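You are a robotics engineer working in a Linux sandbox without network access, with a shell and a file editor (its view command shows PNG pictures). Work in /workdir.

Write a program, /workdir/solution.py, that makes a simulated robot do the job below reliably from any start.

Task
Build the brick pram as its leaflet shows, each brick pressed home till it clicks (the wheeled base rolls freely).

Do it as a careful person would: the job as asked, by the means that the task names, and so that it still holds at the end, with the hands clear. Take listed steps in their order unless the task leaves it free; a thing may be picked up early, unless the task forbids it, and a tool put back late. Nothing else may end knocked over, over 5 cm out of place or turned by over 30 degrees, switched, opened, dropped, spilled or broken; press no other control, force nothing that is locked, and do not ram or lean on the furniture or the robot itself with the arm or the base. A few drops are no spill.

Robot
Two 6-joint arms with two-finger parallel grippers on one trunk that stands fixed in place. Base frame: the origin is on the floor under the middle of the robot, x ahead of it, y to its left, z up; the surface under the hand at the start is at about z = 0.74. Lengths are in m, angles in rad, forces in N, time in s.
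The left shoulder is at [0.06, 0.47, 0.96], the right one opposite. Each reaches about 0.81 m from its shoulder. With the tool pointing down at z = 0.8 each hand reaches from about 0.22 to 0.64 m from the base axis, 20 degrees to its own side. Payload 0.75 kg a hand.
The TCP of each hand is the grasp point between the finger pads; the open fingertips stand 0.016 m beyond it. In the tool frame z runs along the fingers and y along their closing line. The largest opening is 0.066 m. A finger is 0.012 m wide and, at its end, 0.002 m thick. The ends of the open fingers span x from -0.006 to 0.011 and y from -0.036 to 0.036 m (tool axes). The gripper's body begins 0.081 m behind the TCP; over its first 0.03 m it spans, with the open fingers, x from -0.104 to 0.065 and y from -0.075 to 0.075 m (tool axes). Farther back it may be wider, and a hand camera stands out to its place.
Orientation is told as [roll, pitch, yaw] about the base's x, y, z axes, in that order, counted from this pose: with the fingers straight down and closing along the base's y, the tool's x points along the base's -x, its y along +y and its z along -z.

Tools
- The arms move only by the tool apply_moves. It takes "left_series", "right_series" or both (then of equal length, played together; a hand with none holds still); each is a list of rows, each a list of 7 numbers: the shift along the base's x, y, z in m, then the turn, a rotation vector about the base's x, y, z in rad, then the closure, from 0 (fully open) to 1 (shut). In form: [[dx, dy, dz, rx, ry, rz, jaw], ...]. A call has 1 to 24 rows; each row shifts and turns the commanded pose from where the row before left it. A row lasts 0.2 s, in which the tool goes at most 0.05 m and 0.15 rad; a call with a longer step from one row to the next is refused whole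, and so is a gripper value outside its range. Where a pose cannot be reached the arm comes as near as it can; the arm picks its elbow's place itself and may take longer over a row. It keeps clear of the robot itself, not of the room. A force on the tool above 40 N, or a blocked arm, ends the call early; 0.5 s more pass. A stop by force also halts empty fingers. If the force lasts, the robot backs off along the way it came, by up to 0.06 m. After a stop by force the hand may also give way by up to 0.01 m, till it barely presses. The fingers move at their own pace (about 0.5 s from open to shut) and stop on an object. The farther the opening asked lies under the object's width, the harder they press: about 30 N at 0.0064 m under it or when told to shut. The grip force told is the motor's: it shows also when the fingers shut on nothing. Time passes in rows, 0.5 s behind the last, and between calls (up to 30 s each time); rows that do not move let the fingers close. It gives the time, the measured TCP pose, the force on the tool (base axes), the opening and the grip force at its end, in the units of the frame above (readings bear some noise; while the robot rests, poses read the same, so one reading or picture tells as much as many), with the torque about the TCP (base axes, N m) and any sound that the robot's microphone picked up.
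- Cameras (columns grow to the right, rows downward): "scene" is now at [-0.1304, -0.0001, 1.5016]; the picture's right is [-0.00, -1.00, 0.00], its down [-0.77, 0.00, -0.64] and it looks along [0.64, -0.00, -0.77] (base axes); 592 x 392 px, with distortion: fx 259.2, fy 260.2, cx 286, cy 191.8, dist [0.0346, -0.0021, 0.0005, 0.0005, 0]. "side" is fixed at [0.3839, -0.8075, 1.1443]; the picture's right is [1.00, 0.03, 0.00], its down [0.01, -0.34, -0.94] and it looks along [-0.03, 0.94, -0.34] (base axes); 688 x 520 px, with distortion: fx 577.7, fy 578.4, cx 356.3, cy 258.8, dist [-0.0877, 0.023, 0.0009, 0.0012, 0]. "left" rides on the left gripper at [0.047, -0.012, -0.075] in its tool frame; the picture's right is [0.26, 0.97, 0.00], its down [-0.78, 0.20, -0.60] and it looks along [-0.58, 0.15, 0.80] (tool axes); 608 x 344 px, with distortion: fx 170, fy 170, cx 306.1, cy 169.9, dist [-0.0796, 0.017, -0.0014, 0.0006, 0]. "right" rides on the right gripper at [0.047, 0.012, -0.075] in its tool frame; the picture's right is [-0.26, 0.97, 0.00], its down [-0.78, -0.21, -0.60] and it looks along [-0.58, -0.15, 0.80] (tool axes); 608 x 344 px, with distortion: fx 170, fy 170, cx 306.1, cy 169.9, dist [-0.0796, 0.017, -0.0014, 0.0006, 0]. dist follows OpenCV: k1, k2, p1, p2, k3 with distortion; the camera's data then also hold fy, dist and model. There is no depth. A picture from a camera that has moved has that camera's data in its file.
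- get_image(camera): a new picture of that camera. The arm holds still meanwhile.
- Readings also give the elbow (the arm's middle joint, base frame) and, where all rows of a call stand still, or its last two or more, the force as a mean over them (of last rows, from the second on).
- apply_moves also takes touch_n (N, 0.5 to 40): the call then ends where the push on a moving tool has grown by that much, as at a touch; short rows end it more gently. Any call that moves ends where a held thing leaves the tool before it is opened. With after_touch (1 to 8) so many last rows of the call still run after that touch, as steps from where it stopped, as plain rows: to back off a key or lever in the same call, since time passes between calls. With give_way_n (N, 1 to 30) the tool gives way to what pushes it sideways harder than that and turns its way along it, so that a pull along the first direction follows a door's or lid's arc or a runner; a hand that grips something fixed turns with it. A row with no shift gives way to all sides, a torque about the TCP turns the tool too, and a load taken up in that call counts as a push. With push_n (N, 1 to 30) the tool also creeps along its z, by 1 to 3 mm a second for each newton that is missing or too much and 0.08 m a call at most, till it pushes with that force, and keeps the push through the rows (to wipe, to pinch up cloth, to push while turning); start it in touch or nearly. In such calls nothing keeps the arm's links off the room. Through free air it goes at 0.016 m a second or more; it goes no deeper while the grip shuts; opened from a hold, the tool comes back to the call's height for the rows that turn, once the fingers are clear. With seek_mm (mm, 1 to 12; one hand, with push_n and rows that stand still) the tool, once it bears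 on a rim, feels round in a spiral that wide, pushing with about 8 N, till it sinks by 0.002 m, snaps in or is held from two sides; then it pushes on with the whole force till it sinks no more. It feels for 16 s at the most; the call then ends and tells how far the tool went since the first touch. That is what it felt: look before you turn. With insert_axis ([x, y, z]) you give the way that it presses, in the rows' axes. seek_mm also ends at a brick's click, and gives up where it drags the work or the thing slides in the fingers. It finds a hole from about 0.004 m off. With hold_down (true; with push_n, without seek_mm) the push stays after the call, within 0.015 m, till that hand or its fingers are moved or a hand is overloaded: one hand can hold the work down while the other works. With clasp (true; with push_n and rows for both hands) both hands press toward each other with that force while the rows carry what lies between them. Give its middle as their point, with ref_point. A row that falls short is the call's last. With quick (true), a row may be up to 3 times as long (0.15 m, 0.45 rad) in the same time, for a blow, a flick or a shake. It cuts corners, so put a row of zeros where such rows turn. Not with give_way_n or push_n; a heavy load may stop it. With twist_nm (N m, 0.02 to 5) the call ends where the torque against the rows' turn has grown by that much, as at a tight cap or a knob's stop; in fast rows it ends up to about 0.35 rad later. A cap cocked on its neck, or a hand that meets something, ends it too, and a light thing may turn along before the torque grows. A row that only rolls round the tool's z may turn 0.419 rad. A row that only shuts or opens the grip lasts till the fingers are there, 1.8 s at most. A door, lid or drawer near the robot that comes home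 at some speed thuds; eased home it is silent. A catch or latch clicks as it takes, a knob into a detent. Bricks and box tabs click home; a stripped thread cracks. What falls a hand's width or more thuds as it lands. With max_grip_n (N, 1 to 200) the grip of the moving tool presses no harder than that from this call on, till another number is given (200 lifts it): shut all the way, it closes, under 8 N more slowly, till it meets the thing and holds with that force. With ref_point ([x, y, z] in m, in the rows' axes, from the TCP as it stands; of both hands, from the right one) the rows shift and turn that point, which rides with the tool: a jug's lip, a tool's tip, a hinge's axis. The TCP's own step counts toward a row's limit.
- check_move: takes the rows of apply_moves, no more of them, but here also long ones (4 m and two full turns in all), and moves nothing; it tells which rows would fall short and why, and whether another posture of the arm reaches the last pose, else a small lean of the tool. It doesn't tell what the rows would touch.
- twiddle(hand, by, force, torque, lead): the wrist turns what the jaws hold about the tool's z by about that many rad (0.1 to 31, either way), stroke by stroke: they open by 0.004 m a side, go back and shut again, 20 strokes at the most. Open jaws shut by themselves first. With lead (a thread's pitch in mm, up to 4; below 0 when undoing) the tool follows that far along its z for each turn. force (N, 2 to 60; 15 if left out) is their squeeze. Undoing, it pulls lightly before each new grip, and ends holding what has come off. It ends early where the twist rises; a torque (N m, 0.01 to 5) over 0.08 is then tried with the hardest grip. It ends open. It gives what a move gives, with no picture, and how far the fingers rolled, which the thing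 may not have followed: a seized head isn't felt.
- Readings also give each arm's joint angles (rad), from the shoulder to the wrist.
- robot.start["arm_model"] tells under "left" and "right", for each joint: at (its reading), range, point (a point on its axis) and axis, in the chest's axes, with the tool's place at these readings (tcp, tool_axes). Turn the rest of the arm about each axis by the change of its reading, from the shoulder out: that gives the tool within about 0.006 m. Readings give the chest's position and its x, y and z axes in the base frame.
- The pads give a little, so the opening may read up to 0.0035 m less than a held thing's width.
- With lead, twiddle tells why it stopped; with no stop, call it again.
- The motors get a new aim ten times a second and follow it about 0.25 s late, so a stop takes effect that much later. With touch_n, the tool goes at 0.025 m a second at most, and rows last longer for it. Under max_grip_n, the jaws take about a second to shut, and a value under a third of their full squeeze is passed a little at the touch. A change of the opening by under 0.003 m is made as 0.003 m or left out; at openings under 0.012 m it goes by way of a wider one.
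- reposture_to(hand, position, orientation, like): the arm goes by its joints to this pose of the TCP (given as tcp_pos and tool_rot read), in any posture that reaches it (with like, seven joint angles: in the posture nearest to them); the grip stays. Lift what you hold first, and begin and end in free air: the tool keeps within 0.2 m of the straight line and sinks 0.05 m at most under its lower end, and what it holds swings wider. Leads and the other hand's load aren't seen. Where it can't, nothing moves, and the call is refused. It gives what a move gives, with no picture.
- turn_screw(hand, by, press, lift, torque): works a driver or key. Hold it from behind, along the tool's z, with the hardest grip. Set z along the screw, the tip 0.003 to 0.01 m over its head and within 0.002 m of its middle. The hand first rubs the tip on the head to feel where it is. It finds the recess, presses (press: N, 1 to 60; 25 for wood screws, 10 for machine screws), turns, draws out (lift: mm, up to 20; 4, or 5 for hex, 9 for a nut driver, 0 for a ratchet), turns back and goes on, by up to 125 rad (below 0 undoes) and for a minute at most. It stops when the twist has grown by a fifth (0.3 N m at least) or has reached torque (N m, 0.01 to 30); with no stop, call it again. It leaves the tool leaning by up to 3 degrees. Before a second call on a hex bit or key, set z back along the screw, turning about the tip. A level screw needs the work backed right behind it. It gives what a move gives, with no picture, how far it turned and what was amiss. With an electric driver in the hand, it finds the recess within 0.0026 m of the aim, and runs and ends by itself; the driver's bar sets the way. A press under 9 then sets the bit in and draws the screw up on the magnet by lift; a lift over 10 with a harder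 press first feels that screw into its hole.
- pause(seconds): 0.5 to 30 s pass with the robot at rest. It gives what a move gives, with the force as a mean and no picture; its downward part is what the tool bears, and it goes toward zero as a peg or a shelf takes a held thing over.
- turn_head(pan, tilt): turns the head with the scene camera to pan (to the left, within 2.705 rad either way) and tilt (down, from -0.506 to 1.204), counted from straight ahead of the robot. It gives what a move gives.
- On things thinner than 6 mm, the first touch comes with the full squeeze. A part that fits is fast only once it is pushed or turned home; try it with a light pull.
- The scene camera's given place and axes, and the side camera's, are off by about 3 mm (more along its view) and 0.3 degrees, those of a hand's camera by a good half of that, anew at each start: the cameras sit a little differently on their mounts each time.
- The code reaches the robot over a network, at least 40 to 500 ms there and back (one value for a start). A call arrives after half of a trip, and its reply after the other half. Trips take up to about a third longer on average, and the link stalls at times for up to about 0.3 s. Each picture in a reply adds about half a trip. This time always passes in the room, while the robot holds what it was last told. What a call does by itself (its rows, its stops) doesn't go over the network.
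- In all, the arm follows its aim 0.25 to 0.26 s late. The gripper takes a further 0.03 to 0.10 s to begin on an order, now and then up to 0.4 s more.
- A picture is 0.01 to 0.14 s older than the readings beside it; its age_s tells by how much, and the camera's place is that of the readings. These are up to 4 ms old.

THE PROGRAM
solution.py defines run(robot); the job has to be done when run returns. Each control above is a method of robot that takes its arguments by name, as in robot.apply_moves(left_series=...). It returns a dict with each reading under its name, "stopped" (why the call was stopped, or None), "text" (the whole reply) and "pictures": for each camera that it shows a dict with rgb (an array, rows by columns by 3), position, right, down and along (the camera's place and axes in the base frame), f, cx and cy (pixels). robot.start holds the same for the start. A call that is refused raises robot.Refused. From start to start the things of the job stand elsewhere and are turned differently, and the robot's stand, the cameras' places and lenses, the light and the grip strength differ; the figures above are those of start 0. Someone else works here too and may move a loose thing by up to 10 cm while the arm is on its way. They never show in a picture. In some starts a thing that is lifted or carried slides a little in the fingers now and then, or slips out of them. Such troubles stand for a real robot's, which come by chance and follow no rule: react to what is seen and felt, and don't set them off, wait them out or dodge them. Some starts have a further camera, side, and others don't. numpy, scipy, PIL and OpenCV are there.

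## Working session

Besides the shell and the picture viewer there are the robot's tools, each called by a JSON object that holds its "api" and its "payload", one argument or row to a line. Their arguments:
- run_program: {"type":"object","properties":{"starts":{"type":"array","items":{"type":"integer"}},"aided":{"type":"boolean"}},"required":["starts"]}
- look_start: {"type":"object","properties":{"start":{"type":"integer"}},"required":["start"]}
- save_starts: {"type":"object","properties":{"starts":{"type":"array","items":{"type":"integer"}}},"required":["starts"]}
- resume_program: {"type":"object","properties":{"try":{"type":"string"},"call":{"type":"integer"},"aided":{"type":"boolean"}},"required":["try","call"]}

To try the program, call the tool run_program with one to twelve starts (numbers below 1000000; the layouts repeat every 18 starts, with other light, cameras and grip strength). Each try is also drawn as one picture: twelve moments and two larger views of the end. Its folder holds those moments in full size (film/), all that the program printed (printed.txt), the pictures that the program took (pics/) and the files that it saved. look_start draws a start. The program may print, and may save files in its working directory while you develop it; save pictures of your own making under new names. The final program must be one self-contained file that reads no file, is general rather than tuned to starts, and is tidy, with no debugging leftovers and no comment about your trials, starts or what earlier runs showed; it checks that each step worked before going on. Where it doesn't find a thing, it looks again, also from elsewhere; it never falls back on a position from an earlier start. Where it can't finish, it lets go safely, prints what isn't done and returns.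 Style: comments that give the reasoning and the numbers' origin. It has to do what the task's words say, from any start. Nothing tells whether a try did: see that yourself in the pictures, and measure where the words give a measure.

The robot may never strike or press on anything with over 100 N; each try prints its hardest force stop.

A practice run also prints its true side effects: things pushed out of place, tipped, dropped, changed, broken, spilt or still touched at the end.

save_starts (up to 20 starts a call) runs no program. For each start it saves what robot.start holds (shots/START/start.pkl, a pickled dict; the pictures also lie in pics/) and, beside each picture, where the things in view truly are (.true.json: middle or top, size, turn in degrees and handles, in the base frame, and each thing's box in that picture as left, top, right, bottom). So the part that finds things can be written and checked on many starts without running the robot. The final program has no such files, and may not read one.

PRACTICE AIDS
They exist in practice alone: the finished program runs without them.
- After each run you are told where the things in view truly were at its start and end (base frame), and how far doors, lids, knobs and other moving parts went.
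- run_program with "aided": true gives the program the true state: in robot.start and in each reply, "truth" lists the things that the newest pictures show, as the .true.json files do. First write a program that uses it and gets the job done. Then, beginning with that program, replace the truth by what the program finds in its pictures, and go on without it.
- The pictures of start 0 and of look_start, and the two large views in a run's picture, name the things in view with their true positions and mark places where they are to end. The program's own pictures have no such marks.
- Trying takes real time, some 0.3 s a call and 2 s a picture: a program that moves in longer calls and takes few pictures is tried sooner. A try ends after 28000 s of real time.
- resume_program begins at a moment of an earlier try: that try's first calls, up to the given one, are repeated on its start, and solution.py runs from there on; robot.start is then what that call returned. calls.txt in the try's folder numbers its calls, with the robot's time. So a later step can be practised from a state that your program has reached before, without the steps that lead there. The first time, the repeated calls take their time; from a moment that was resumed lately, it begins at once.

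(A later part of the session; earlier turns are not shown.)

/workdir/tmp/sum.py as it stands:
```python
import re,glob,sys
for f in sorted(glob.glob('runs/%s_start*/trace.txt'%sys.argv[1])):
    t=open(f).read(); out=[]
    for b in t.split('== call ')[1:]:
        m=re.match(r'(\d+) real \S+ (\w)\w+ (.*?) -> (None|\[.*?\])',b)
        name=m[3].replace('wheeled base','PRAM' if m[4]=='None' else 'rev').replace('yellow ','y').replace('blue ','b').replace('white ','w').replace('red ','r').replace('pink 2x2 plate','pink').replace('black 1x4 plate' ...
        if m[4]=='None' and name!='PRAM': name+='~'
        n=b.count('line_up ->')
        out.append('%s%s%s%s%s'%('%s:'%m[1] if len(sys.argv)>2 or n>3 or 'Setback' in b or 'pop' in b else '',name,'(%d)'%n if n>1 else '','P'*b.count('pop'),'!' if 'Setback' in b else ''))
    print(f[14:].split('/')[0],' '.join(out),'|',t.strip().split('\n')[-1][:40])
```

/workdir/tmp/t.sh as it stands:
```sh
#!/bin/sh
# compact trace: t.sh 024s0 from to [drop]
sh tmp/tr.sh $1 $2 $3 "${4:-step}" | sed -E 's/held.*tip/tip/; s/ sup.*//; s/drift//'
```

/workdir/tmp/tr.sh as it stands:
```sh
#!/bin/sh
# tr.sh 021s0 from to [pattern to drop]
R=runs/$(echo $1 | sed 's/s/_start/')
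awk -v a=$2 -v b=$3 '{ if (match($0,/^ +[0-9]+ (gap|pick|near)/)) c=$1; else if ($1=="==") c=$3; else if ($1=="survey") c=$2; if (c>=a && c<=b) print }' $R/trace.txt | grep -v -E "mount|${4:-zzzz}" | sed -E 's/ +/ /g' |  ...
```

{"api": "run_program", "payload": {
  "starts": [19,38,23,24,26,28,30,32,34,35]
}}

```text
start 19: the program ran to its end; ended at 1409 s after 1023 calls; force stops 0; side effects: none; picture: runs/042_start19/film.png
truly, at the start (base frame, m): dark grey wheeled base middle [0.458, -0.028, 0.767], turned 1.0 degrees; blue two-by-four brick middle [0.407, -0.316, 0.761], turned 146.0 degrees; white two-by-four brick middle [0.371, 0.193, 0.761], turned 92.0 degrees; blue two-by-four brick middle [0.436, 0.164, 0.761], turned 94.0 degrees; white two-by-two brick middle [0.436, 0.312, 0.761], turned 94.0 degrees; pink two-by-two building plate middle [0.44, 0.245, 0.754], turned 87.0 degrees; blue one-by-four brick middle [0.321, -0.298, 0.761], turned 88.0 degrees; blue one-by-four brick middle [0.319, -0.202, 0.761], turned 92.0 degrees; red two-by-four brick middle [0.446, -0.196, 0.761], turned 92.0 degrees; red two-by-four brick middle [0.372, 0.292, 0.761], turned 92.0 degrees; red two-by-four sloped brick middle [0.378, -0.2, 0.761], turned 2.0 degrees; yellow round brick middle [0.315, 0.32, 0.761], turned -90.0 degrees; yellow round brick middle [0.321, -0.371, 0.761], turned 93.0 degrees; yellow one-by-four brick middle [0.314, 0.142, 0.761], turned 91.0 degrees; black one-by-four building plate middle [0.315, 0.244, 0.754], turned -91.0 degrees; toy wheel middle [0.424, 0.012, 0.763], turned to 0.0 degrees (shut 0.0, open 360.0)
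truly, at the end (base frame, m): dark grey wheeled base middle [0.239, -0.023, 0.753], turned 8.0 degrees; blue two-by-four brick middle [0.203, -0.027, 0.773], turned -82.0 degrees; white two-by-four brick middle [0.234, -0.023, 0.778], turned 98.0 degrees; blue two-by-four brick middle [0.266, -0.019, 0.784], turned 98.0 degrees; white two-by-two brick middle [0.231, -0.023, 0.797], turned 98.0 degrees; pink two-by-two building plate middle [0.263, -0.019, 0.797], turned 98.0 degrees; blue one-by-four brick middle [0.243, 0.003, 0.8], turned 8.0 degrees; blue one-by-four brick middle [0.25, -0.045, 0.801], turned 8.0 degrees; red two-by-four brick middle [0.2, -0.027, 0.791], turned 98.0 degrees; red two-by-four brick middle [0.196, -0.027, 0.81], turned 98.0 degrees; red two-by-four sloped brick middle [0.193, -0.027, 0.829], turned -172.0 degrees; yellow round brick middle [0.263, 0.006, 0.823], turned -83.0 degrees; yellow round brick middle [0.319, -0.371, 0.761], turned 140.0 degrees; yellow one-by-four brick middle [0.314, 0.142, 0.761], turned 91.0 degrees; black one-by-four building plate middle [0.315, 0.243, 0.754], turned -91.0 degrees
truly, parts that move: toy wheel turns from 0 (shut) to 360 (open) degrees: 0 at the start, -280704 to 209.6 on the way, -280704 at the end
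135 Setback at the blue 2x4 of step 2: from close by it is a blue 1x4 that lies otherwise.
680 Setback at the yellow round of step 8: too little of it is in view.
713 Setback at the yellow round of step 8: it is not where it was.
741 Setback at the yellow round of step 8: it is not where it was.
759 Setback at the yellow round of step 8: it is no longer where it was.
828 Setback at the yellow round of step 8: the pram has rolled too far.
832 Setback at the yellow round of step 8: the pram is not in view.
865 Setback at the yellow round of step 8: the pram has rolled too far.
903 Setback at the yellow round of step 8: the pram has rolled too far.
937 Setback at the yellow round of step 8: the pram has rolled too far.
973 Setback at the yellow round of step 8: the pram has rolled too far.
1013 Setback at the yellow round of step 8: the pram has rolled too far.
1017 Setback at the yellow round of step 8: the pram is not in view.
1018 Setback at the yellow round of step 8: the pram is not in view.
1019 Setback at the yellow round of step 8: the pram is not in view.
1020 Setback at the yellow round of step 8: the pram is not in view.
1021 Setback at the yellow round of step 8: the pram is not in view.
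1022 Setback at the yellow round of step 8: the pram is not in view.
1023 Setback at the yellow round of step 8: the pram is not in view.
1023 Not fitted: yellow round of step 8, yellow 1x4 of step 9, black 1x4 plate of step 10
built 11 {'move': 711, 'pic': 312, 'calls': 1023} 2339s

start 38: the program ran to its end; ended at 1326 s after 942 calls; force stops 0; side effects: pram is still touched; picture: runs/042_start38/film.png
truly, at the start (base frame, m): dark grey wheeled base middle [0.51, 0.02, 0.767], turned 0.0 degrees; blue two-by-four brick middle [0.447, -0.36, 0.761], turned -143.0 degrees; white two-by-four brick middle [0.427, 0.242, 0.761], turned 91.0 degrees; blue two-by-four brick middle [0.491, 0.212, 0.761], turned 93.0 degrees; white two-by-two brick middle [0.493, 0.36, 0.761], turned 94.0 degrees; pink two-by-two building plate middle [0.496, 0.293, 0.754], turned 86.0 degrees; blue one-by-four brick middle [0.365, -0.273, 0.761], turned -79.0 degrees; blue one-by-four brick middle [0.369, -0.152, 0.761], turned 91.0 degrees; red two-by-four brick middle [0.496, -0.148, 0.761], turned 91.0 degrees; red two-by-four brick middle [0.43, 0.341, 0.761], turned 91.0 degrees; red two-by-four sloped brick middle [0.428, -0.151, 0.761], turned 2.0 degrees; yellow round brick middle [0.373, 0.37, 0.761], turned -91.0 degrees; yellow round brick middle [0.383, -0.349, 0.761], turned 42.0 degrees; yellow one-by-four brick middle [0.369, 0.192, 0.761], turned 90.0 degrees; black one-by-four building plate middle [0.371, 0.294, 0.754], turned -92.0 degrees; toy wheel middle [0.477, 0.06, 0.763], turned to 0.0 degrees (shut 0.0, open 360.0)
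truly, at the end (base frame, m): dark grey wheeled base middle [0.257, 0.001, 0.74], turned 0.0 degrees; blue two-by-four brick middle [0.216, 0.001, 0.744], turned -90.0 degrees; white two-by-four brick middle [0.243, 0.001, 0.761], turned 90.0 degrees; blue two-by-four brick middle [0.269, 0.002, 0.779], turned 90.0 degrees; white two-by-two brick middle [0.232, 0.001, 0.777], turned 90.0 degrees; pink two-by-two building plate middle [0.262, 0.002, 0.79], turned 90.0 degrees; blue one-by-four brick middle [0.245, 0.026, 0.786], turned 0.0 degrees; blue one-by-four brick middle [0.245, -0.023, 0.786], turned -180.0 degrees; red two-by-four brick middle [0.195, 0.001, 0.776], turned 90.0 degrees; red two-by-four brick middle [0.205, 0.001, 0.76], turned 90.0 degrees; red two-by-four sloped brick middle [0.184, 0.001, 0.792], turned -180.0 degrees; yellow round brick middle [0.373, 0.369, 0.761], turned -91.0 degrees; yellow round brick middle [0.254, -0.022, 0.816], turned 39.0 degrees; yellow one-by-four brick middle [0.369, 0.192, 0.761], turned 90.0 degrees; black one-by-four building plate middle [0.371, 0.293, 0.754], turned -92.0 degrees
truly, parts that move: toy wheel turns from 0 (shut) to 360 (open) degrees: 0 at the start, -487 to 13.9 on the way, -487 at the end
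788 Setback at the yellow round of step 8: it is not where it was.
804 Setback at the yellow round of step 8: the brick is not in view or out of reach.
817 Setback at the yellow round of step 8: the brick is not in view or out of reach.
830 Setback at the yellow round of step 8: the brick is not in view or out of reach.
843 Setback at the yellow round of step 8: the brick is not in view or out of reach.
849 Setback at the yellow round of step 8: it is not where it was.
864 Setback at the yellow round of step 8: the brick is not in view or out of reach.
877 Setback at the yellow round of step 8: the brick is not in view or out of reach.
890 Setback at the yellow round of step 8: the brick is not in view or out of reach.
903 Setback at the yellow round of step 8: the brick is not in view or out of reach.
916 Setback at the yellow round of step 8: the brick is not in view or out of reach.
929 Setback at the yellow round of step 8: the brick is not in view or out of reach.
942 Setback at the yellow round of step 8: the brick is not in view or out of reach.
942 Not fitted: yellow round of step 8, yellow round of step 8, yellow 1x4 of step 9, black 1x4 plate of step 10
built 10 {'move': 627, 'pic': 315, 'calls': 942} 2143s

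start 23: the program ran to its end; ended at 1122 s after 945 calls; force stops 0; side effects: none; picture: runs/042_start23/film.png
truly, at the start (base frame, m): dark grey wheeled base middle [0.502, -0.047, 0.767], turned 0.0 degrees; blue two-by-four brick middle [0.435, -0.371, 0.761], turned -85.0 degrees; white two-by-four brick middle [0.419, 0.175, 0.761], turned 91.0 degrees; blue two-by-four brick middle [0.483, 0.145, 0.761], turned 93.0 degrees; white two-by-two brick middle [0.484, 0.293, 0.761], turned 94.0 degrees; pink two-by-two building plate middle [0.488, 0.226, 0.754], turned 86.0 degrees; blue one-by-four brick middle [0.369, -0.333, 0.761], turned -107.0 degrees; blue one-by-four brick middle [0.362, -0.219, 0.761], turned 91.0 degrees; red two-by-four brick middle [0.489, -0.215, 0.761], turned 92.0 degrees; red two-by-four brick middle [0.421, 0.274, 0.761], turned 91.0 degrees; red two-by-four sloped brick middle [0.421, -0.218, 0.761], turned 2.0 degrees; yellow round brick middle [0.364, 0.302, 0.761], turned -91.0 degrees; yellow round brick middle [0.362, -0.388, 0.761], turned 93.0 degrees; yellow one-by-four brick middle [0.361, 0.125, 0.761], turned 91.0 degrees; black one-by-four building plate middle [0.363, 0.226, 0.754], turned -92.0 degrees; toy wheel middle [0.469, -0.007, 0.763], turned to 0.0 degrees (shut 0.0, open 360.0)
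truly, at the end (base frame, m): dark grey wheeled base middle [0.421, -0.143, 0.767], turned -76.0 degrees; blue two-by-four brick middle [0.434, -0.371, 0.761], turned -85.0 degrees; white two-by-four brick middle [0.418, 0.174, 0.761], turned 91.0 degrees; blue two-by-four brick middle [0.413, -0.178, 0.793], turned 14.0 degrees; white two-by-two brick middle [0.484, 0.293, 0.761], turned 94.0 degrees; pink two-by-two building plate middle [0.487, 0.226, 0.754], turned 86.0 degrees; blue one-by-four brick middle [0.369, -0.334, 0.761], turned -107.0 degrees; blue one-by-four brick middle [0.361, -0.22, 0.761], turned 91.0 degrees; red two-by-four brick middle [0.489, -0.215, 0.761], turned 92.0 degrees; red two-by-four brick middle [0.42, 0.273, 0.761], turned 91.0 degrees; red two-by-four sloped brick middle [0.422, -0.223, 0.761], turned 2.0 degrees; yellow round brick middle [0.364, 0.302, 0.761], turned -91.0 degrees; yellow round brick middle [0.362, -0.389, 0.761], turned 93.0 degrees; yellow one-by-four brick middle [0.36, 0.125, 0.761], turned 91.0 degrees; black one-by-four building plate middle [0.362, 0.226, 0.754], turned -92.0 degrees; toy wheel middle [0.39, -0.185, 0.763], turned to 253.4 degrees (shut 0.0, open 360.0)
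truly, parts that move: toy wheel turns from 0 (shut) to 360 (open) degrees: 0 at the start, -141 to 253.4 on the way, 253.4 at the end
224 Setback at the white 2x4 of step 2: the fingers do not get over its ends.
273 Setback at the white 2x4 of step 2: the fingers do not get over its ends.
365 Setback at the white 2x4 of step 2: the fingers do not get over its ends.
417 Setback at the white 2x4 of step 2: the fingers do not get over its ends.
466 Setback at the white 2x4 of step 2: the fingers do not get over its ends.
520 Setback at the white 2x4 of step 2: the fingers do not get over its ends.
565 Setback at the white 2x4 of step 2: the fingers do not get over its ends.
625 Setback at the white 2x4 of step 2: the fingers do not get over its ends.
673 Setback at the white 2x4 of step 2: the fingers do not get over its ends.
719 Setback at the white 2x4 of step 2: the fingers do not get over its ends.
768 Setback at the white 2x4 of step 2: the fingers do not get over its ends.
848 Setback at the white 2x4 of step 2: the fingers do not get over its ends.
892 Setback at the white 2x4 of step 2: the fingers do not get over its ends.
942 Setback at the white 2x4 of step 2: the fingers do not get over its ends.
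945 Not fitted: white 2x4 of step 2, blue 2x4 of step 2, pink 2x2 plate of step 3, white 2x2 of step 3, blue 1x4 of step 4, blue 1x4 of step 4, red 2x4 of step 5, red 2x4 of step 6, red slope of step 7, yellow round of step 8, yellow round of step 8, yellow 1x4 of step 9, black 1x4 plate of step 10
built 1 {'move': 605, 'pic': 340, 'calls': 945} 1669s

start 24: the program ran to its end; ended at 1448 s after 1024 calls; force stops 1, the hardest at 40 N; side effects: pram is still touched; picture: runs/042_start24/film.png
truly, at the start (base frame, m): dark grey wheeled base middle [0.507, 0.066, 0.767], turned -1.0 degrees; blue two-by-four brick middle [0.505, -0.243, 0.761], turned -152.0 degrees; white two-by-four brick middle [0.428, 0.289, 0.761], turned 90.0 degrees; blue two-by-four brick middle [0.491, 0.258, 0.761], turned 92.0 degrees; white two-by-two brick middle [0.496, 0.406, 0.761], turned 93.0 degrees; pink two-by-two building plate middle [0.498, 0.339, 0.754], turned 85.0 degrees; blue one-by-four brick middle [0.356, -0.29, 0.761], turned 151.0 degrees; blue one-by-four brick middle [0.362, -0.104, 0.761], turned 90.0 degrees; red two-by-four brick middle [0.49, -0.102, 0.761], turned 90.0 degrees; red two-by-four brick middle [0.432, 0.388, 0.761], turned 90.0 degrees; red two-by-four sloped brick middle [0.422, -0.104, 0.761], turned 1.0 degrees; yellow round brick middle [0.376, 0.418, 0.761], turned -92.0 degrees; yellow round brick middle [0.404, -0.165, 0.761], turned 98.0 degrees; yellow one-by-four brick middle [0.369, 0.241, 0.761], turned 89.0 degrees; black one-by-four building plate middle [0.373, 0.342, 0.754], turned -93.0 degrees; toy wheel middle [0.475, 0.106, 0.763], turned to 0.0 degrees (shut 0.0, open 360.0)
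truly, at the end (base frame, m): dark grey wheeled base middle [0.26, 0.014, 0.741], turned 0.0 degrees; blue two-by-four brick middle [0.219, 0.014, 0.74], turned -90.0 degrees; white two-by-four brick middle [0.243, 0.014, 0.761], turned 90.0 degrees; blue two-by-four brick middle [0.268, 0.014, 0.781], turned 90.0 degrees; white two-by-two brick middle [0.231, 0.014, 0.775], turned 90.0 degrees; pink two-by-two building plate middle [0.26, 0.014, 0.791], turned 90.0 degrees; blue one-by-four brick middle [0.243, 0.038, 0.786], turned 180.0 degrees; blue one-by-four brick middle [0.243, -0.01, 0.786], turned 180.0 degrees; red two-by-four brick middle [0.207, 0.014, 0.755], turned 90.0 degrees; red two-by-four brick middle [0.195, 0.014, 0.77], turned 90.0 degrees; red two-by-four sloped brick middle [0.183, 0.014, 0.785], turned 180.0 degrees; yellow round brick middle [0.249, 0.038, 0.816], turned -90.0 degrees; yellow round brick middle [0.404, -0.166, 0.761], turned 98.0 degrees; yellow one-by-four brick middle [0.369, 0.24, 0.761], turned 89.0 degrees; black one-by-four building plate middle [0.373, 0.341, 0.754], turned -93.0 degrees
truly, parts that move: toy wheel turns from 0 (shut) to 360 (open) degrees: 0 at the start, -580.1 to 18.8 on the way, -544.2 at the end
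483 Setback at the blue 1x4 of step 4: it is no longer where it was.
904 Setback at the yellow round of step 8: it is not where it was.
914 Setback at the yellow round of step 8: it is not where it was.
924 Setback at the yellow round of step 8: it is not where it was.
933 Setback at the yellow round of step 8: it is not where it was.
943 Setback at the yellow round of step 8: it is not where it was.
954 Setback at the yellow round of step 8: it is not where it was.
964 Setback at the yellow round of step 8: it is not where it was.
974 Setback at the yellow round of step 8: it is not where it was.
984 Setback at the yellow round of step 8: it is not where it was.
993 Setback at the yellow round of step 8: it is not where it was.
1003 Setback at the yellow round of step 8: it is not where it was.
1013 Setback at the yellow round of step 8: it is not where it was.
1022 Setback at the yellow round of step 8: it is not where it was.
1024 Not fitted: yellow round of step 8, yellow round of step 8, yellow 1x4 of step 9, black 1x4 plate of step 10
built 10 {'move': 719, 'pic': 305, 'calls': 1024} 2300s

start 26: the program ran to its end; ended at 1312 s after 949 calls; force stops 0; side effects: none; picture: runs/042_start26/film.png
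truly, at the start (base frame, m): dark grey wheeled base middle [0.41, -0.08, 0.767], turned 0.0 degrees; blue two-by-four brick middle [0.33, -0.459, 0.761], turned 132.0 degrees; white two-by-four brick middle [0.327, 0.142, 0.761], turned 91.0 degrees; blue two-by-four brick middle [0.391, 0.112, 0.761], turned 93.0 degrees; white two-by-two brick middle [0.393, 0.26, 0.761], turned 94.0 degrees; pink two-by-two building plate middle [0.396, 0.193, 0.754], turned 86.0 degrees; blue one-by-four brick middle [0.27, -0.348, 0.761], turned 87.0 degrees; blue one-by-four brick middle [0.269, -0.252, 0.761], turned 91.0 degrees; red two-by-four brick middle [0.396, -0.248, 0.761], turned 91.0 degrees; red two-by-four brick middle [0.33, 0.241, 0.761], turned 91.0 degrees; red two-by-four sloped brick middle [0.328, -0.251, 0.761], turned 2.0 degrees; yellow round brick middle [0.273, 0.27, 0.761], turned -91.0 degrees; yellow round brick middle [0.336, -0.317, 0.761], turned -96.0 degrees; yellow one-by-four brick middle [0.269, 0.092, 0.761], turned 90.0 degrees; black one-by-four building plate middle [0.271, 0.194, 0.754], turned -92.0 degrees; toy wheel middle [0.377, -0.04, 0.763], turned to 0.0 degrees (shut 0.0, open 360.0)
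truly, at the end (base frame, m): dark grey wheeled base middle [0.368, 0.01, 0.767], turned -3.0 degrees; blue two-by-four brick middle [0.336, 0.011, 0.793], turned -93.0 degrees; white two-by-four brick middle [0.368, 0.01, 0.793], turned -93.0 degrees; blue two-by-four brick middle [0.4, 0.008, 0.793], turned 87.0 degrees; white two-by-two brick middle [0.368, 0.01, 0.812], turned 87.0 degrees; pink two-by-two building plate middle [0.4, 0.008, 0.805], turned 87.0 degrees; blue one-by-four brick middle [0.385, 0.033, 0.812], turned -3.0 degrees; blue one-by-four brick middle [0.383, -0.015, 0.812], turned -3.0 degrees; red two-by-four brick middle [0.336, 0.011, 0.831], turned 87.0 degrees; red two-by-four brick middle [0.336, 0.011, 0.812], turned 87.0 degrees; red two-by-four sloped brick middle [0.337, 0.011, 0.85], turned 177.0 degrees; yellow round brick middle [0.409, 0.032, 0.831], turned -79.0 degrees; yellow round brick middle [0.407, -0.016, 0.831], turned -108.0 degrees; yellow one-by-four brick middle [0.408, 0.008, 0.85], turned 87.0 degrees; black one-by-four building plate middle [0.408, 0.008, 0.863], turned -93.0 degrees
truly, parts that move: toy wheel turns from 0 (shut) to 360 (open) degrees: 0 at the start, -353.8 to 44.6 on the way, -335.3 at the end
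377 Setback at the blue 1x4 of step 4: it is not where it was.
949 The pram is built.
built 14 {'move': 643, 'pic': 306, 'calls': 949} 1983s

start 28: the program ran to its end; ended at 1259 s after 873 calls; force stops 0; side effects: pram is still touched; picture: runs/042_start28/film.png
truly, at the start (base frame, m): dark grey wheeled base middle [0.51, -0.03, 0.767], turned 0.0 degrees; blue two-by-four brick middle [0.434, -0.444, 0.752], turned -138.0 degrees; white two-by-four brick middle [0.427, 0.192, 0.761], turned 91.0 degrees; blue two-by-four brick middle [0.491, 0.163, 0.761], turned 93.0 degrees; white two-by-two brick middle [0.493, 0.311, 0.761], turned 94.0 degrees; pink two-by-two building plate middle [0.496, 0.243, 0.754], turned 86.0 degrees; blue one-by-four brick middle [0.361, -0.442, 0.756], turned 81.0 degrees; blue one-by-four brick middle [0.369, -0.202, 0.761], turned 91.0 degrees; red two-by-four brick middle [0.496, -0.197, 0.761], turned 91.0 degrees; red two-by-four brick middle [0.429, 0.291, 0.761], turned 91.0 degrees; red two-by-four sloped brick middle [0.428, -0.201, 0.761], turned 2.0 degrees; yellow round brick middle [0.373, 0.32, 0.761], turned -91.0 degrees; yellow round brick middle [0.475, -0.267, 0.761], turned -32.0 degrees; yellow one-by-four brick middle [0.369, 0.143, 0.761], turned 90.0 degrees; black one-by-four building plate middle [0.371, 0.244, 0.754], turned -92.0 degrees; toy wheel middle [0.477, -0.07, 0.763], turned to 0.0 degrees (shut 0.0, open 360.0)
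truly, at the end (base frame, m): dark grey wheeled base middle [0.256, -0.011, 0.74], turned 0.0 degrees; blue two-by-four brick middle [0.215, -0.011, 0.744], turned -90.0 degrees; white two-by-four brick middle [0.242, -0.011, 0.762], turned 90.0 degrees; blue two-by-four brick middle [0.269, -0.011, 0.779], turned 90.0 degrees; white two-by-two brick middle [0.232, -0.011, 0.778], turned 90.0 degrees; pink two-by-two building plate middle [0.262, -0.011, 0.79], turned 90.0 degrees; blue one-by-four brick middle [0.245, 0.013, 0.787], turned 0.0 degrees; blue one-by-four brick middle [0.245, -0.035, 0.787], turned 0.0 degrees; red two-by-four brick middle [0.205, -0.011, 0.761], turned 90.0 degrees; red two-by-four brick middle [0.195, -0.011, 0.777], turned 90.0 degrees; red two-by-four sloped brick middle [0.184, -0.011, 0.793], turned 180.0 degrees; yellow round brick middle [0.373, 0.32, 0.761], turned -91.0 degrees; yellow round brick middle [0.255, -0.035, 0.816], turned -32.0 degrees; yellow one-by-four brick middle [0.369, 0.143, 0.761], turned 90.0 degrees; black one-by-four building plate middle [0.371, 0.244, 0.754], turned -92.0 degrees
truly, parts that move: toy wheel turns from 0 (shut) to 360 (open) degrees: 0 at the start, -426.7 to 0 on the way, -426.7 at the end
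415 Setback at the blue 1x4 of step 4: it is no longer where it was.
453 Setback at the blue 1x4 of step 4: the fingers do not get down beside it.
707 Setback at the yellow round of step 8: it is no longer where it was.
742 Setback at the yellow round of step 8: it is not where it was.
752 Setback at the yellow round of step 8: it is not where it was.
762 Setback at the yellow round of step 8: it is not where it was.
778 Setback at the yellow round of step 8: the brick is not in view or out of reach.
791 Setback at the yellow round of step 8: the brick is not in view or out of reach.
797 Setback at the yellow round of step 8: it is not where it was.
812 Setback at the yellow round of step 8: the brick is not in view or out of reach.
819 Setback at the yellow round of step 8: it is not where it was.
834 Setback at the yellow round of step 8: the brick is not in view or out of reach.
847 Setback at the yellow round of step 8: the brick is not in view or out of reach.
860 Setback at the yellow round of step 8: the brick is not in view or out of reach.
873 Setback at the yellow round of step 8: the brick is not in view or out of reach.
873 Not fitted: yellow round of step 8, yellow round of step 8, yellow 1x4 of step 9, black 1x4 plate of step 10
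built 10 {'move': 589, 'pic': 284, 'calls': 873} 2167s

start 30: the program ran to its end; ended at 1383 s after 981 calls; force stops 0; side effects: none; picture: runs/042_start30/film.png
truly, at the start (base frame, m): dark grey wheeled base middle [0.51, 0.02, 0.767], turned 0.0 degrees; blue two-by-four brick middle [0.483, -0.321, 0.761], turned -153.0 degrees; white two-by-four brick middle [0.427, 0.242, 0.761], turned 91.0 degrees; blue two-by-four brick middle [0.491, 0.212, 0.761], turned 93.0 degrees; white two-by-two brick middle [0.493, 0.36, 0.761], turned 94.0 degrees; pink two-by-two building plate middle [0.496, 0.293, 0.754], turned 86.0 degrees; blue one-by-four brick middle [0.37, -0.248, 0.761], turned 87.0 degrees; blue one-by-four brick middle [0.369, -0.152, 0.761], turned 91.0 degrees; red two-by-four brick middle [0.496, -0.148, 0.761], turned 91.0 degrees; red two-by-four brick middle [0.43, 0.341, 0.761], turned 91.0 degrees; red two-by-four sloped brick middle [0.428, -0.151, 0.761], turned 2.0 degrees; yellow round brick middle [0.373, 0.37, 0.761], turned -91.0 degrees; yellow round brick middle [0.41, -0.432, 0.752], turned 158.0 degrees; yellow one-by-four brick middle [0.369, 0.192, 0.761], turned 90.0 degrees; black one-by-four building plate middle [0.371, 0.294, 0.754], turned -92.0 degrees; toy wheel middle [0.477, 0.06, 0.763], turned to 0.0 degrees (shut 0.0, open 360.0)
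truly, at the end (base frame, m): dark grey wheeled base middle [0.385, -0.009, 0.767], turned 2.0 degrees; blue two-by-four brick middle [0.353, -0.01, 0.793], turned -88.0 degrees; white two-by-four brick middle [0.385, -0.009, 0.793], turned 92.0 degrees; blue two-by-four brick middle [0.417, -0.008, 0.793], turned 92.0 degrees; white two-by-two brick middle [0.385, -0.009, 0.812], turned 92.0 degrees; pink two-by-two building plate middle [0.417, -0.008, 0.806], turned 92.0 degrees; blue one-by-four brick middle [0.4, 0.016, 0.812], turned -178.0 degrees; blue one-by-four brick middle [0.402, -0.032, 0.812], turned 2.0 degrees; red two-by-four brick middle [0.353, -0.01, 0.812], turned 92.0 degrees; red two-by-four brick middle [0.353, -0.01, 0.831], turned 92.0 degrees; red two-by-four sloped brick middle [0.353, -0.01, 0.85], turned -178.0 degrees; yellow round brick middle [0.424, 0.016, 0.831], turned -68.0 degrees; yellow round brick middle [0.426, -0.032, 0.831], turned 155.0 degrees; yellow one-by-four brick middle [0.425, -0.008, 0.85], turned 92.0 degrees; black one-by-four building plate middle [0.425, -0.008, 0.863], turned -88.0 degrees
truly, parts that move: toy wheel turns from 0 (shut) to 360 (open) degrees: 0 at the start, -194.3 to 58.3 on the way, -97 at the end
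981 The pram is built.
built 14 {'move': 665, 'pic': 316, 'calls': 981} 2187s

start 32: the program ran to its end; ended at 1263 s after 1062 calls; force stops 0; side effects: none; picture: runs/042_start32/film.png
truly, at the start (base frame, m): dark grey wheeled base middle [0.51, -0.027, 0.767], turned 0.0 degrees; blue two-by-four brick middle [0.43, -0.394, 0.761], turned -173.0 degrees; white two-by-four brick middle [0.426, 0.194, 0.761], turned 91.0 degrees; blue two-by-four brick middle [0.49, 0.165, 0.761], turned 93.0 degrees; white two-by-two brick middle [0.491, 0.313, 0.761], turned 94.0 degrees; pink two-by-two building plate middle [0.495, 0.246, 0.754], turned 86.0 degrees; blue one-by-four brick middle [0.507, -0.271, 0.761], turned 148.0 degrees; blue one-by-four brick middle [0.37, -0.2, 0.761], turned 91.0 degrees; red two-by-four brick middle [0.498, -0.195, 0.761], turned 92.0 degrees; red two-by-four brick middle [0.427, 0.293, 0.761], turned 92.0 degrees; red two-by-four sloped brick middle [0.43, -0.199, 0.761], turned 2.0 degrees; yellow round brick middle [0.371, 0.322, 0.761], turned -91.0 degrees; yellow round brick middle [0.453, -0.479, 0.752], turned 21.0 degrees; yellow one-by-four brick middle [0.368, 0.144, 0.761], turned 91.0 degrees; black one-by-four building plate middle [0.37, 0.246, 0.754], turned -91.0 degrees; toy wheel middle [0.477, 0.013, 0.763], turned to 0.0 degrees (shut 0.0, open 360.0)
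truly, at the end (base frame, m): dark grey wheeled base middle [0.383, -0.031, 0.797], turned 118.0 degrees; blue two-by-four brick middle [0.407, -0.022, 0.829], turned -70.0 degrees; white two-by-four brick middle [0.407, -0.022, 0.797], turned 110.0 degrees; blue two-by-four brick middle [0.407, -0.022, 0.765], turned 110.0 degrees; white two-by-two brick middle [0.425, -0.015, 0.797], turned 160.0 degrees; pink two-by-two building plate middle [0.419, -0.017, 0.765], turned 110.0 degrees; blue one-by-four brick middle [0.416, 0.007, 0.781], turned -101.0 degrees; blue one-by-four brick middle [0.433, -0.038, 0.781], turned 158.0 degrees; red two-by-four brick middle [0.425, -0.015, 0.829], turned 110.0 degrees; red two-by-four brick middle [0.443, -0.009, 0.829], turned 110.0 degrees; red two-by-four sloped brick middle [0.461, -0.002, 0.829], turned 29.0 degrees; yellow round brick middle [0.435, 0.014, 0.757], turned -70.0 degrees; yellow round brick middle [0.453, -0.479, 0.752], turned 21.0 degrees; yellow one-by-four brick middle [0.368, 0.144, 0.761], turned 91.0 degrees; black one-by-four building plate middle [0.37, 0.245, 0.754], turned -91.0 degrees
truly, parts that move: toy wheel turns from 0 (shut) to 360 (open) degrees: 0 at the start, -110.1 to 221 on the way, 198.2 at the end
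903 Setback at the yellow round of step 8: it is not where it was.
919 Setback at the yellow round of step 8: the brick is not in view or out of reach.
932 Setback at the yellow round of step 8: the brick is not in view or out of reach.
945 Setback at the yellow round of step 8: the brick is not in view or out of reach.
958 Setback at the yellow round of step 8: the brick is not in view or out of reach.
971 Setback at the yellow round of step 8: the brick is not in view or out of reach.
984 Setback at the yellow round of step 8: the brick is not in view or out of reach.
997 Setback at the yellow round of step 8: the brick is not in view or out of reach.
1010 Setback at the yellow round of step 8: the brick is not in view or out of reach.
1023 Setback at the yellow round of step 8: the brick is not in view or out of reach.
1036 Setback at the yellow round of step 8: the brick is not in view or out of reach.
1049 Setback at the yellow round of step 8: the brick is not in view or out of reach.
1062 Setback at the yellow round of step 8: the brick is not in view or out of reach.
1062 Not fitted: yellow round of step 8, yellow round of step 8, yellow 1x4 of step 9, black 1x4 plate of step 10
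built 10 {'move': 715, 'pic': 347, 'calls': 1062} 1843s

start 34: the program ran to its end; ended at 1894 s after 1370 calls; force stops 0; side effects: none; picture: runs/042_start34/film.png
truly, at the start (base frame, m): dark grey wheeled base middle [0.46, 0.07, 0.767], turned 0.0 degrees; blue two-by-four brick middle [0.342, -0.334, 0.757], turned -73.0 degrees; white two-by-four brick middle [0.377, 0.292, 0.761], turned 91.0 degrees; blue two-by-four brick middle [0.441, 0.262, 0.761], turned 93.0 degrees; white two-by-two brick middle [0.443, 0.41, 0.761], turned 94.0 degrees; pink two-by-two building plate middle [0.446, 0.343, 0.754], turned 86.0 degrees; blue one-by-four brick middle [0.32, -0.198, 0.761], turned 87.0 degrees; blue one-by-four brick middle [0.319, -0.102, 0.761], turned 91.0 degrees; red two-by-four brick middle [0.446, -0.098, 0.761], turned 91.0 degrees; red two-by-four brick middle [0.38, 0.391, 0.761], turned 91.0 degrees; red two-by-four sloped brick middle [0.378, -0.101, 0.761], turned 2.0 degrees; yellow round brick middle [0.323, 0.42, 0.761], turned -91.0 degrees; yellow round brick middle [0.458, -0.164, 0.761], turned 166.0 degrees; yellow one-by-four brick middle [0.319, 0.242, 0.761], turned 90.0 degrees; black one-by-four building plate middle [0.321, 0.344, 0.754], turned -92.0 degrees; toy wheel middle [0.427, 0.03, 0.763], turned to 0.0 degrees (shut 0.0, open 360.0)
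truly, at the end (base frame, m): dark grey wheeled base middle [0.426, -0.029, 0.767], turned -1.0 degrees; blue two-by-four brick middle [0.394, -0.028, 0.793], turned 89.0 degrees; white two-by-four brick middle [0.426, -0.029, 0.793], turned 88.0 degrees; blue two-by-four brick middle [0.458, -0.03, 0.793], turned 88.0 degrees; white two-by-two brick middle [0.426, -0.029, 0.812], turned 88.0 degrees; pink two-by-two building plate middle [0.458, -0.03, 0.806], turned 88.0 degrees; blue one-by-four brick middle [0.443, -0.005, 0.812], turned -2.0 degrees; blue one-by-four brick middle [0.442, -0.053, 0.812], turned -2.0 degrees; red two-by-four brick middle [0.394, -0.028, 0.812], turned 88.0 degrees; red two-by-four brick middle [0.394, -0.028, 0.831], turned 88.0 degrees; red two-by-four sloped brick middle [0.394, -0.028, 0.85], turned 178.0 degrees; yellow round brick middle [0.467, -0.006, 0.831], turned -114.0 degrees; yellow round brick middle [0.466, -0.054, 0.831], turned -177.0 degrees; yellow one-by-four brick middle [0.466, -0.03, 0.85], turned 89.0 degrees; black one-by-four building plate middle [0.466, -0.03, 0.863], turned -91.0 degrees
truly, parts that move: toy wheel turns from 0 (shut) to 360 (open) degrees: 0 at the start, -565.2 to 5.7 on the way, -121.5 at the end
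744 Setback at the yellow round of step 8: the fingertips do not settle over it.
777 Setback at the yellow round of step 8: it is not where it was.
839 Setback at the yellow 1x4 of step 9: it does not lie level.
874 Setback at the yellow 1x4 of step 9: it does not lie level.
905 Setback at the yellow 1x4 of step 9: it does not lie level.
940 Setback at the yellow 1x4 of step 9: the pram has rolled too far.
977 Setback at the yellow 1x4 of step 9: it does not lie level.
1013 Setback at the yellow 1x4 of step 9: the pram has rolled too far.
1045 Setback at the yellow 1x4 of step 9: the pram has rolled too far.
1081 Setback at the yellow 1x4 of step 9: the pram has rolled too far.
1116 Setback at the yellow 1x4 of step 9: the pram has rolled too far.
1145 Setback at the yellow 1x4 of step 9: it does not lie level.
1305 Setback at the black 1x4 plate of step 10: the pram has rolled away.
1370 The pram is built.
built 14 {'move': 957, 'pic': 413, 'calls': 1370} 2626s

start 35: the program ran to its end; ended at 1128 s after 882 calls; force stops 1, the hardest at 40 N; side effects: none; picture: runs/042_start35/film.png
truly, at the start (base frame, m): dark grey wheeled base middle [0.424, 0.07, 0.767], turned 1.0 degrees; blue two-by-four brick middle [0.326, -0.245, 0.761], turned -139.0 degrees; white two-by-four brick middle [0.337, 0.29, 0.761], turned 92.0 degrees; blue two-by-four brick middle [0.402, 0.262, 0.761], turned 94.0 degrees; white two-by-two brick middle [0.401, 0.41, 0.761], turned 95.0 degrees; pink two-by-two building plate middle [0.406, 0.343, 0.754], turned 87.0 degrees; blue one-by-four brick middle [0.412, -0.175, 0.761], turned 40.0 degrees; blue one-by-four brick middle [0.286, -0.105, 0.761], turned 92.0 degrees; red two-by-four brick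 middle [0.413, -0.098, 0.761], turned 92.0 degrees; red two-by-four brick middle [0.338, 0.389, 0.761], turned 92.0 degrees; red two-by-four sloped brick middle [0.345, -0.103, 0.761], turned 3.0 degrees; yellow round brick middle [0.281, 0.417, 0.761], turned -90.0 degrees; yellow round brick middle [0.275, -0.346, 0.752], turned -19.0 degrees; yellow one-by-four brick middle [0.28, 0.239, 0.761], turned 91.0 degrees; black one-by-four building plate middle [0.28, 0.341, 0.754], turned -91.0 degrees; toy wheel middle [0.392, 0.029, 0.763], turned to 0.0 degrees (shut 0.0, open 360.0)
truly, at the end (base frame, m): dark grey wheeled base middle [0.364, 0.025, 0.767], turned 4.0 degrees; blue two-by-four brick middle [0.332, 0.023, 0.793], turned -86.0 degrees; white two-by-four brick middle [0.364, 0.025, 0.793], turned 94.0 degrees; blue two-by-four brick middle [0.395, 0.027, 0.793], turned 94.0 degrees; white two-by-two brick middle [0.364, 0.025, 0.812], turned 94.0 degrees; pink two-by-two building plate middle [0.395, 0.027, 0.805], turned 94.0 degrees; blue one-by-four brick middle [0.378, 0.05, 0.812], turned 4.0 degrees; blue one-by-four brick middle [0.381, 0.002, 0.812], turned 4.0 degrees; red two-by-four brick middle [0.332, 0.023, 0.812], turned 94.0 degrees; red two-by-four brick middle [0.332, 0.023, 0.831], turned 94.0 degrees; red two-by-four sloped brick middle [0.332, 0.023, 0.85], turned -176.0 degrees; yellow round brick middle [0.402, 0.052, 0.831], turned -110.0 degrees; yellow round brick middle [0.405, 0.004, 0.831], turned -16.0 degrees; yellow one-by-four brick middle [0.404, 0.028, 0.85], turned 94.0 degrees; black one-by-four building plate middle [0.404, 0.028, 0.863], turned -86.0 degrees
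truly, parts that move: toy wheel turns from 0 (shut) to 360 (open) degrees: 0 at the start, -127.8 to 33.3 on the way, -111.5 at the end
882 The pram is built.
built 14 {'move': 597, 'pic': 285, 'calls': 882} 1713s
```

```bash
cd /workdir; python3 tmp/sum.py 042 all | cut -c1-520
```

```text
19 6:PRAM 38:b2x4 82:w2x4 130:b2x4! 139:b2x4 181:rev 208:pink 256:w2x2(3) 336:b1x4 388:b1x4 435:r2x4 486:rev 514:r2x4 556:rslope 610:yround 652:rev! 684:rev! 717:rev! 745:rev! 763:rev 796:yround! 833:yround! 869:yround! 907:yround! 941:yround! 977:yround! | >> Not fitted: yellow round of step 8, y
23 6:PRAM 32:b2x4(3) 119:PRAM! 229:PRAM! 277:PRAM! 370:PRAM! 421:PRAM! 471:PRAM! 524:PRAM! 569:PRAM! 630:PRAM! 677:PRAM! 723:PRAM! 772:PRAM! 852:PRAM! 896:PRAM! | >> Not fitted: white 2x4 of step 2, blue
24 6:PRAM 34:b2x4(2) 103:w2x4 154:b2x4 200:rev 227:pink 270:w2x2 316:PRAM 343:b1x4(2)P 417:rev 444:PRAM 469:b1x4! 487:b1x4~ 509:b1x4 563:r2x4 614:rev 637:r2x4 679:rslope(4) 819:yround(2) 879:rev! 908:rev! 918:rev! 927:rev! 936:rev! 947:rev! 958:rev! 967:rev! 978:rev! 987:rev! 996:rev! 1007:rev! 1016:rev! | >> Not fitted: yellow round of step 8, y
26 6:PRAM 35:b2x4 84:w2x4(3) 164:b2x4 220:rev 242:pink 284:w2x2(2) 367:b1x4! 382:b1x4 426:b1x4 478:r2x4 534:r2x4 580:rslope 629:yround 671:rev 696:yround 746:rev 768:PRAM 795:y1x4~ 822:y1x4 859:rev 878:blk(2) 927:rev | >> The pram is built.
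28 6:PRAM 32:b2x4 78:w2x4 132:PRAM 160:b2x4 214:rev 238:pink 295:w2x2 344:b1x4 401:b1x4! 419:b1x4! 457:b1x4 505:r2x4 555:r2x4 600:rslope 651:yround 696:rev! 711:rev! 746:rev! 755:rev! 792:rev! 813:rev! | >> Not fitted: yellow round of step 8, y
30 6:PRAM 50:b2x4 98:w2x4 158:b2x4(2) 236:rev 263:pink 307:w2x2 353:b1x4 403:b1x4P 480:rev 505:r2x4 564:r2x4(2) 634:rslope 683:yround(2)P 744:rev 775:yround 819:y1x4 857:rev 881:blk(3)P 957:rev | >> The pram is built.
32 6:PRAM 32:b2x4 80:w2x4 135:b2x4(4) 227:rev 255:pink 297:w2x2 346:b1x4 392:b1x4 439:r2x4(13) 669:rev 699:r2x4 745:rslope(2) 826:yroundP 875:rev! | >> Not fitted: yellow round of step 8, y
34 6:PRAM 34:b2x4 77:w2x4 126:b2x4 185:rev 206:pink 253:w2x2 295:b1x4(2) 365:b1x4 427:r2x4 483:rev 511:r2x4 563:rslope 615:yround(2) 673:yround 719:rev! 748:rev! 781:rev 812:y1x4! 843:y1x4! 878:y1x4! 909:y1x4! 944:y1x4! 981:y1x4! 1017:y1x4! 1049:y1x4! 1085:y1x4! 1120:y1x4! 1149:PRAM 1172:y1x4 1211:rev 1241:blk! 1309:blk 1349:rev | >> The pram is built.
35 6:PRAM 32:b2x4 81:w2x4 133:b2x4 182:rev 210:pink 258:w2x2 299:b1x4 359:b1x4 408:r2x4 464:r2x4 504:rslope(2) 588:yround(2) 656:yround 703:rev 726:y1x4 765:rev 789:blk(2) 853:rev | >> The pram is built.
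38 6:PRAM 42:b2x4 84:PRAM 114:w2x4 165:b2x4 226:rev 255:pink 305:w2x2 350:b1x4 407:PRAM 435:b1x4 482:r2x4(2) 572:r2x4 621:rslope(2) 686:yround(2) 761:rev! 844:rev! | >> Not fitted: yellow round of step 8, y
```

```bash
cd /workdir; sh tmp/t.sh 042s38 735 806 'step|urge' | cut -c1-170; echo; sh tmp/t.sh 042s28 672 745 'step|urge' | cut -c1-170
```

```text
 736 gap -0.83 -2.38 6.32 -0.22 0.09 -1.56 load -3.1 tip 0.0 0.0
 741 gap -0.23 -1.99 7.98 0.06 -0.12 -1.52 load -2.0 tip -0.0 0.0
 line_up -> True
 sink 3.1 swing 0.0
 746 gap -0.56 -1.76 4.07 -0.12 0.15 -1.56 load 4.6 tip -0.0 0.1
 748 gap -0.50 -1.65 4.10 -0.36 -0.04 -1.28 load 4.3 tip 0.1 -0.0
 750 gap -0.16 -0.07 2.61 -0.50 0.17 -1.20 load 2.3 tip -0.0 0.0
 slide -> True
 push 3 read 5.2  -0.0 0.0 -0.2
 752 gap -0.13 -0.02 2.53 -0.43 0.25 -1.13 load 4.3 tip -0.0 0.1
 push 5.5 read 5.1  0.2 -0.2 -0.6
 754 gap -0.14 -0.06 2.02 -0.47 0.33 -1.15 load 4.9 tip -0.0 0.0
 press -> True
 survey 761 4 / 4 [400.28 -3.62]
== call 761 real 1511s: right wheeled base -> [ 40. -24. 38.4] tilt 12 camside [0.1 1. ] stretch 552
 764 near entry 0.0 level True lean [ 0.7 0.14 -0.05] bias [-3.94 -0.2 1.92]
 765 find_brick -0.06 0.11 1.62 -0.35 0.07 0.00
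 768 pick -0.27 -0.04 9.77 -0.06 -0.01 0.13 lean 0.8 -0.2
 770 pick 0.76 -0.98 6.42 -0.15 -0.28 -0.04 lean 0.8 -0.2
 sink 3.0 swing 0.0
 !! 779 apply_moves ['heard: click']
 push 4 read 9.4  -0.5 -0.1 -0.8
 push 6.5 read 3.1  -2.4 -3.0 -13.1
 push 8.5 read 1.6  -3.9 -5.4 -29.2
 survey 792 3 / 4 [186.21 -21.44]
 survey 805 3 / 4 [186.28 -24.83]

 672 gap -0.54 -1.60 8.57 -0.35 0.07 2.86 load 0.5 tip -0.0 0.0
 675 gap 0.31 -2.31 8.68 -0.46 0.37 2.17 load -1.4 tip -0.0 -0.0
 line_up -> True
 sink 3.8 swing 0.0
 681 gap 0.33 -2.16 4.80 -0.70 0.34 2.13 load 4.9 tip -0.1 0.0
 683 gap 0.34 -1.82 4.64 -0.61 0.09 2.06 load 4.8 tip -0.2 0.1
 685 gap 0.05 -0.10 3.10 -0.71 0.36 2.12 load 3.2 tip -0.2 0.1
 slide -> True
 push 3 read 5.4  -0.2 -0.4 -1.2
 687 gap 0.04 -0.21 1.71 -0.83 0.43 2.02 load 4.9 tip -0.2 0.1
 push 5.5 read 9.8  -0.9 -0.3 -2.8
 689 gap 0.11 -0.08 0.34 -0.98 -0.06 1.88 load 7.0 tip -0.2 0.7
 press -> True
 survey 696 4 / 4 [404.5 -10.25]
== call 696 real 1660s: right wheeled base -> [ 40. -24. 38.4] tilt -26 camside [ 0.1 -0.9] stretch 537
 698 near entry 0.0 level True lean [-0.89 -2.35 0.02] bias [-3.51 0.67 -3.62]
 699 find_brick 0.04 -0.10 0.81 -0.12 0.26 0.00
 702 pick 0.24 -1.07 5.61 -0.32 0.05 -0.04 lean -0.8 -2.4
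 survey 711 4 / 4 [404.5 -10.25]
== call 711 real 1680s: right wheeled base -> [ 40. -24. 38.4] tilt -26 camside [ 0.1 -0.9] stretch 538
 713 near entry 0.0 level True lean [-0.77 -2.44 0.01] bias [-4.19 0.59 -3.01]
 714 find_brick 0.01 -0.14 0.89 -0.08 0.28 0.00
 717 pick 0.37 -1.20 8.08 -0.21 0.14 0.25 lean -0.7 -2.5
 721 pick -0.67 1.01 8.40 0.16 0.41 -0.24 lean -0.7 -2.5
 sink 3.0 swing 0.0
 !! 729 apply_moves ['heard: click']
 push 4 read 11.2  0.9 -0.1 -0.0
 push 6.5 read 3.3  -3.5 -5.6 -18.0
 push 8.5 read 1.8  -4.5 -6.7 -39.1
```

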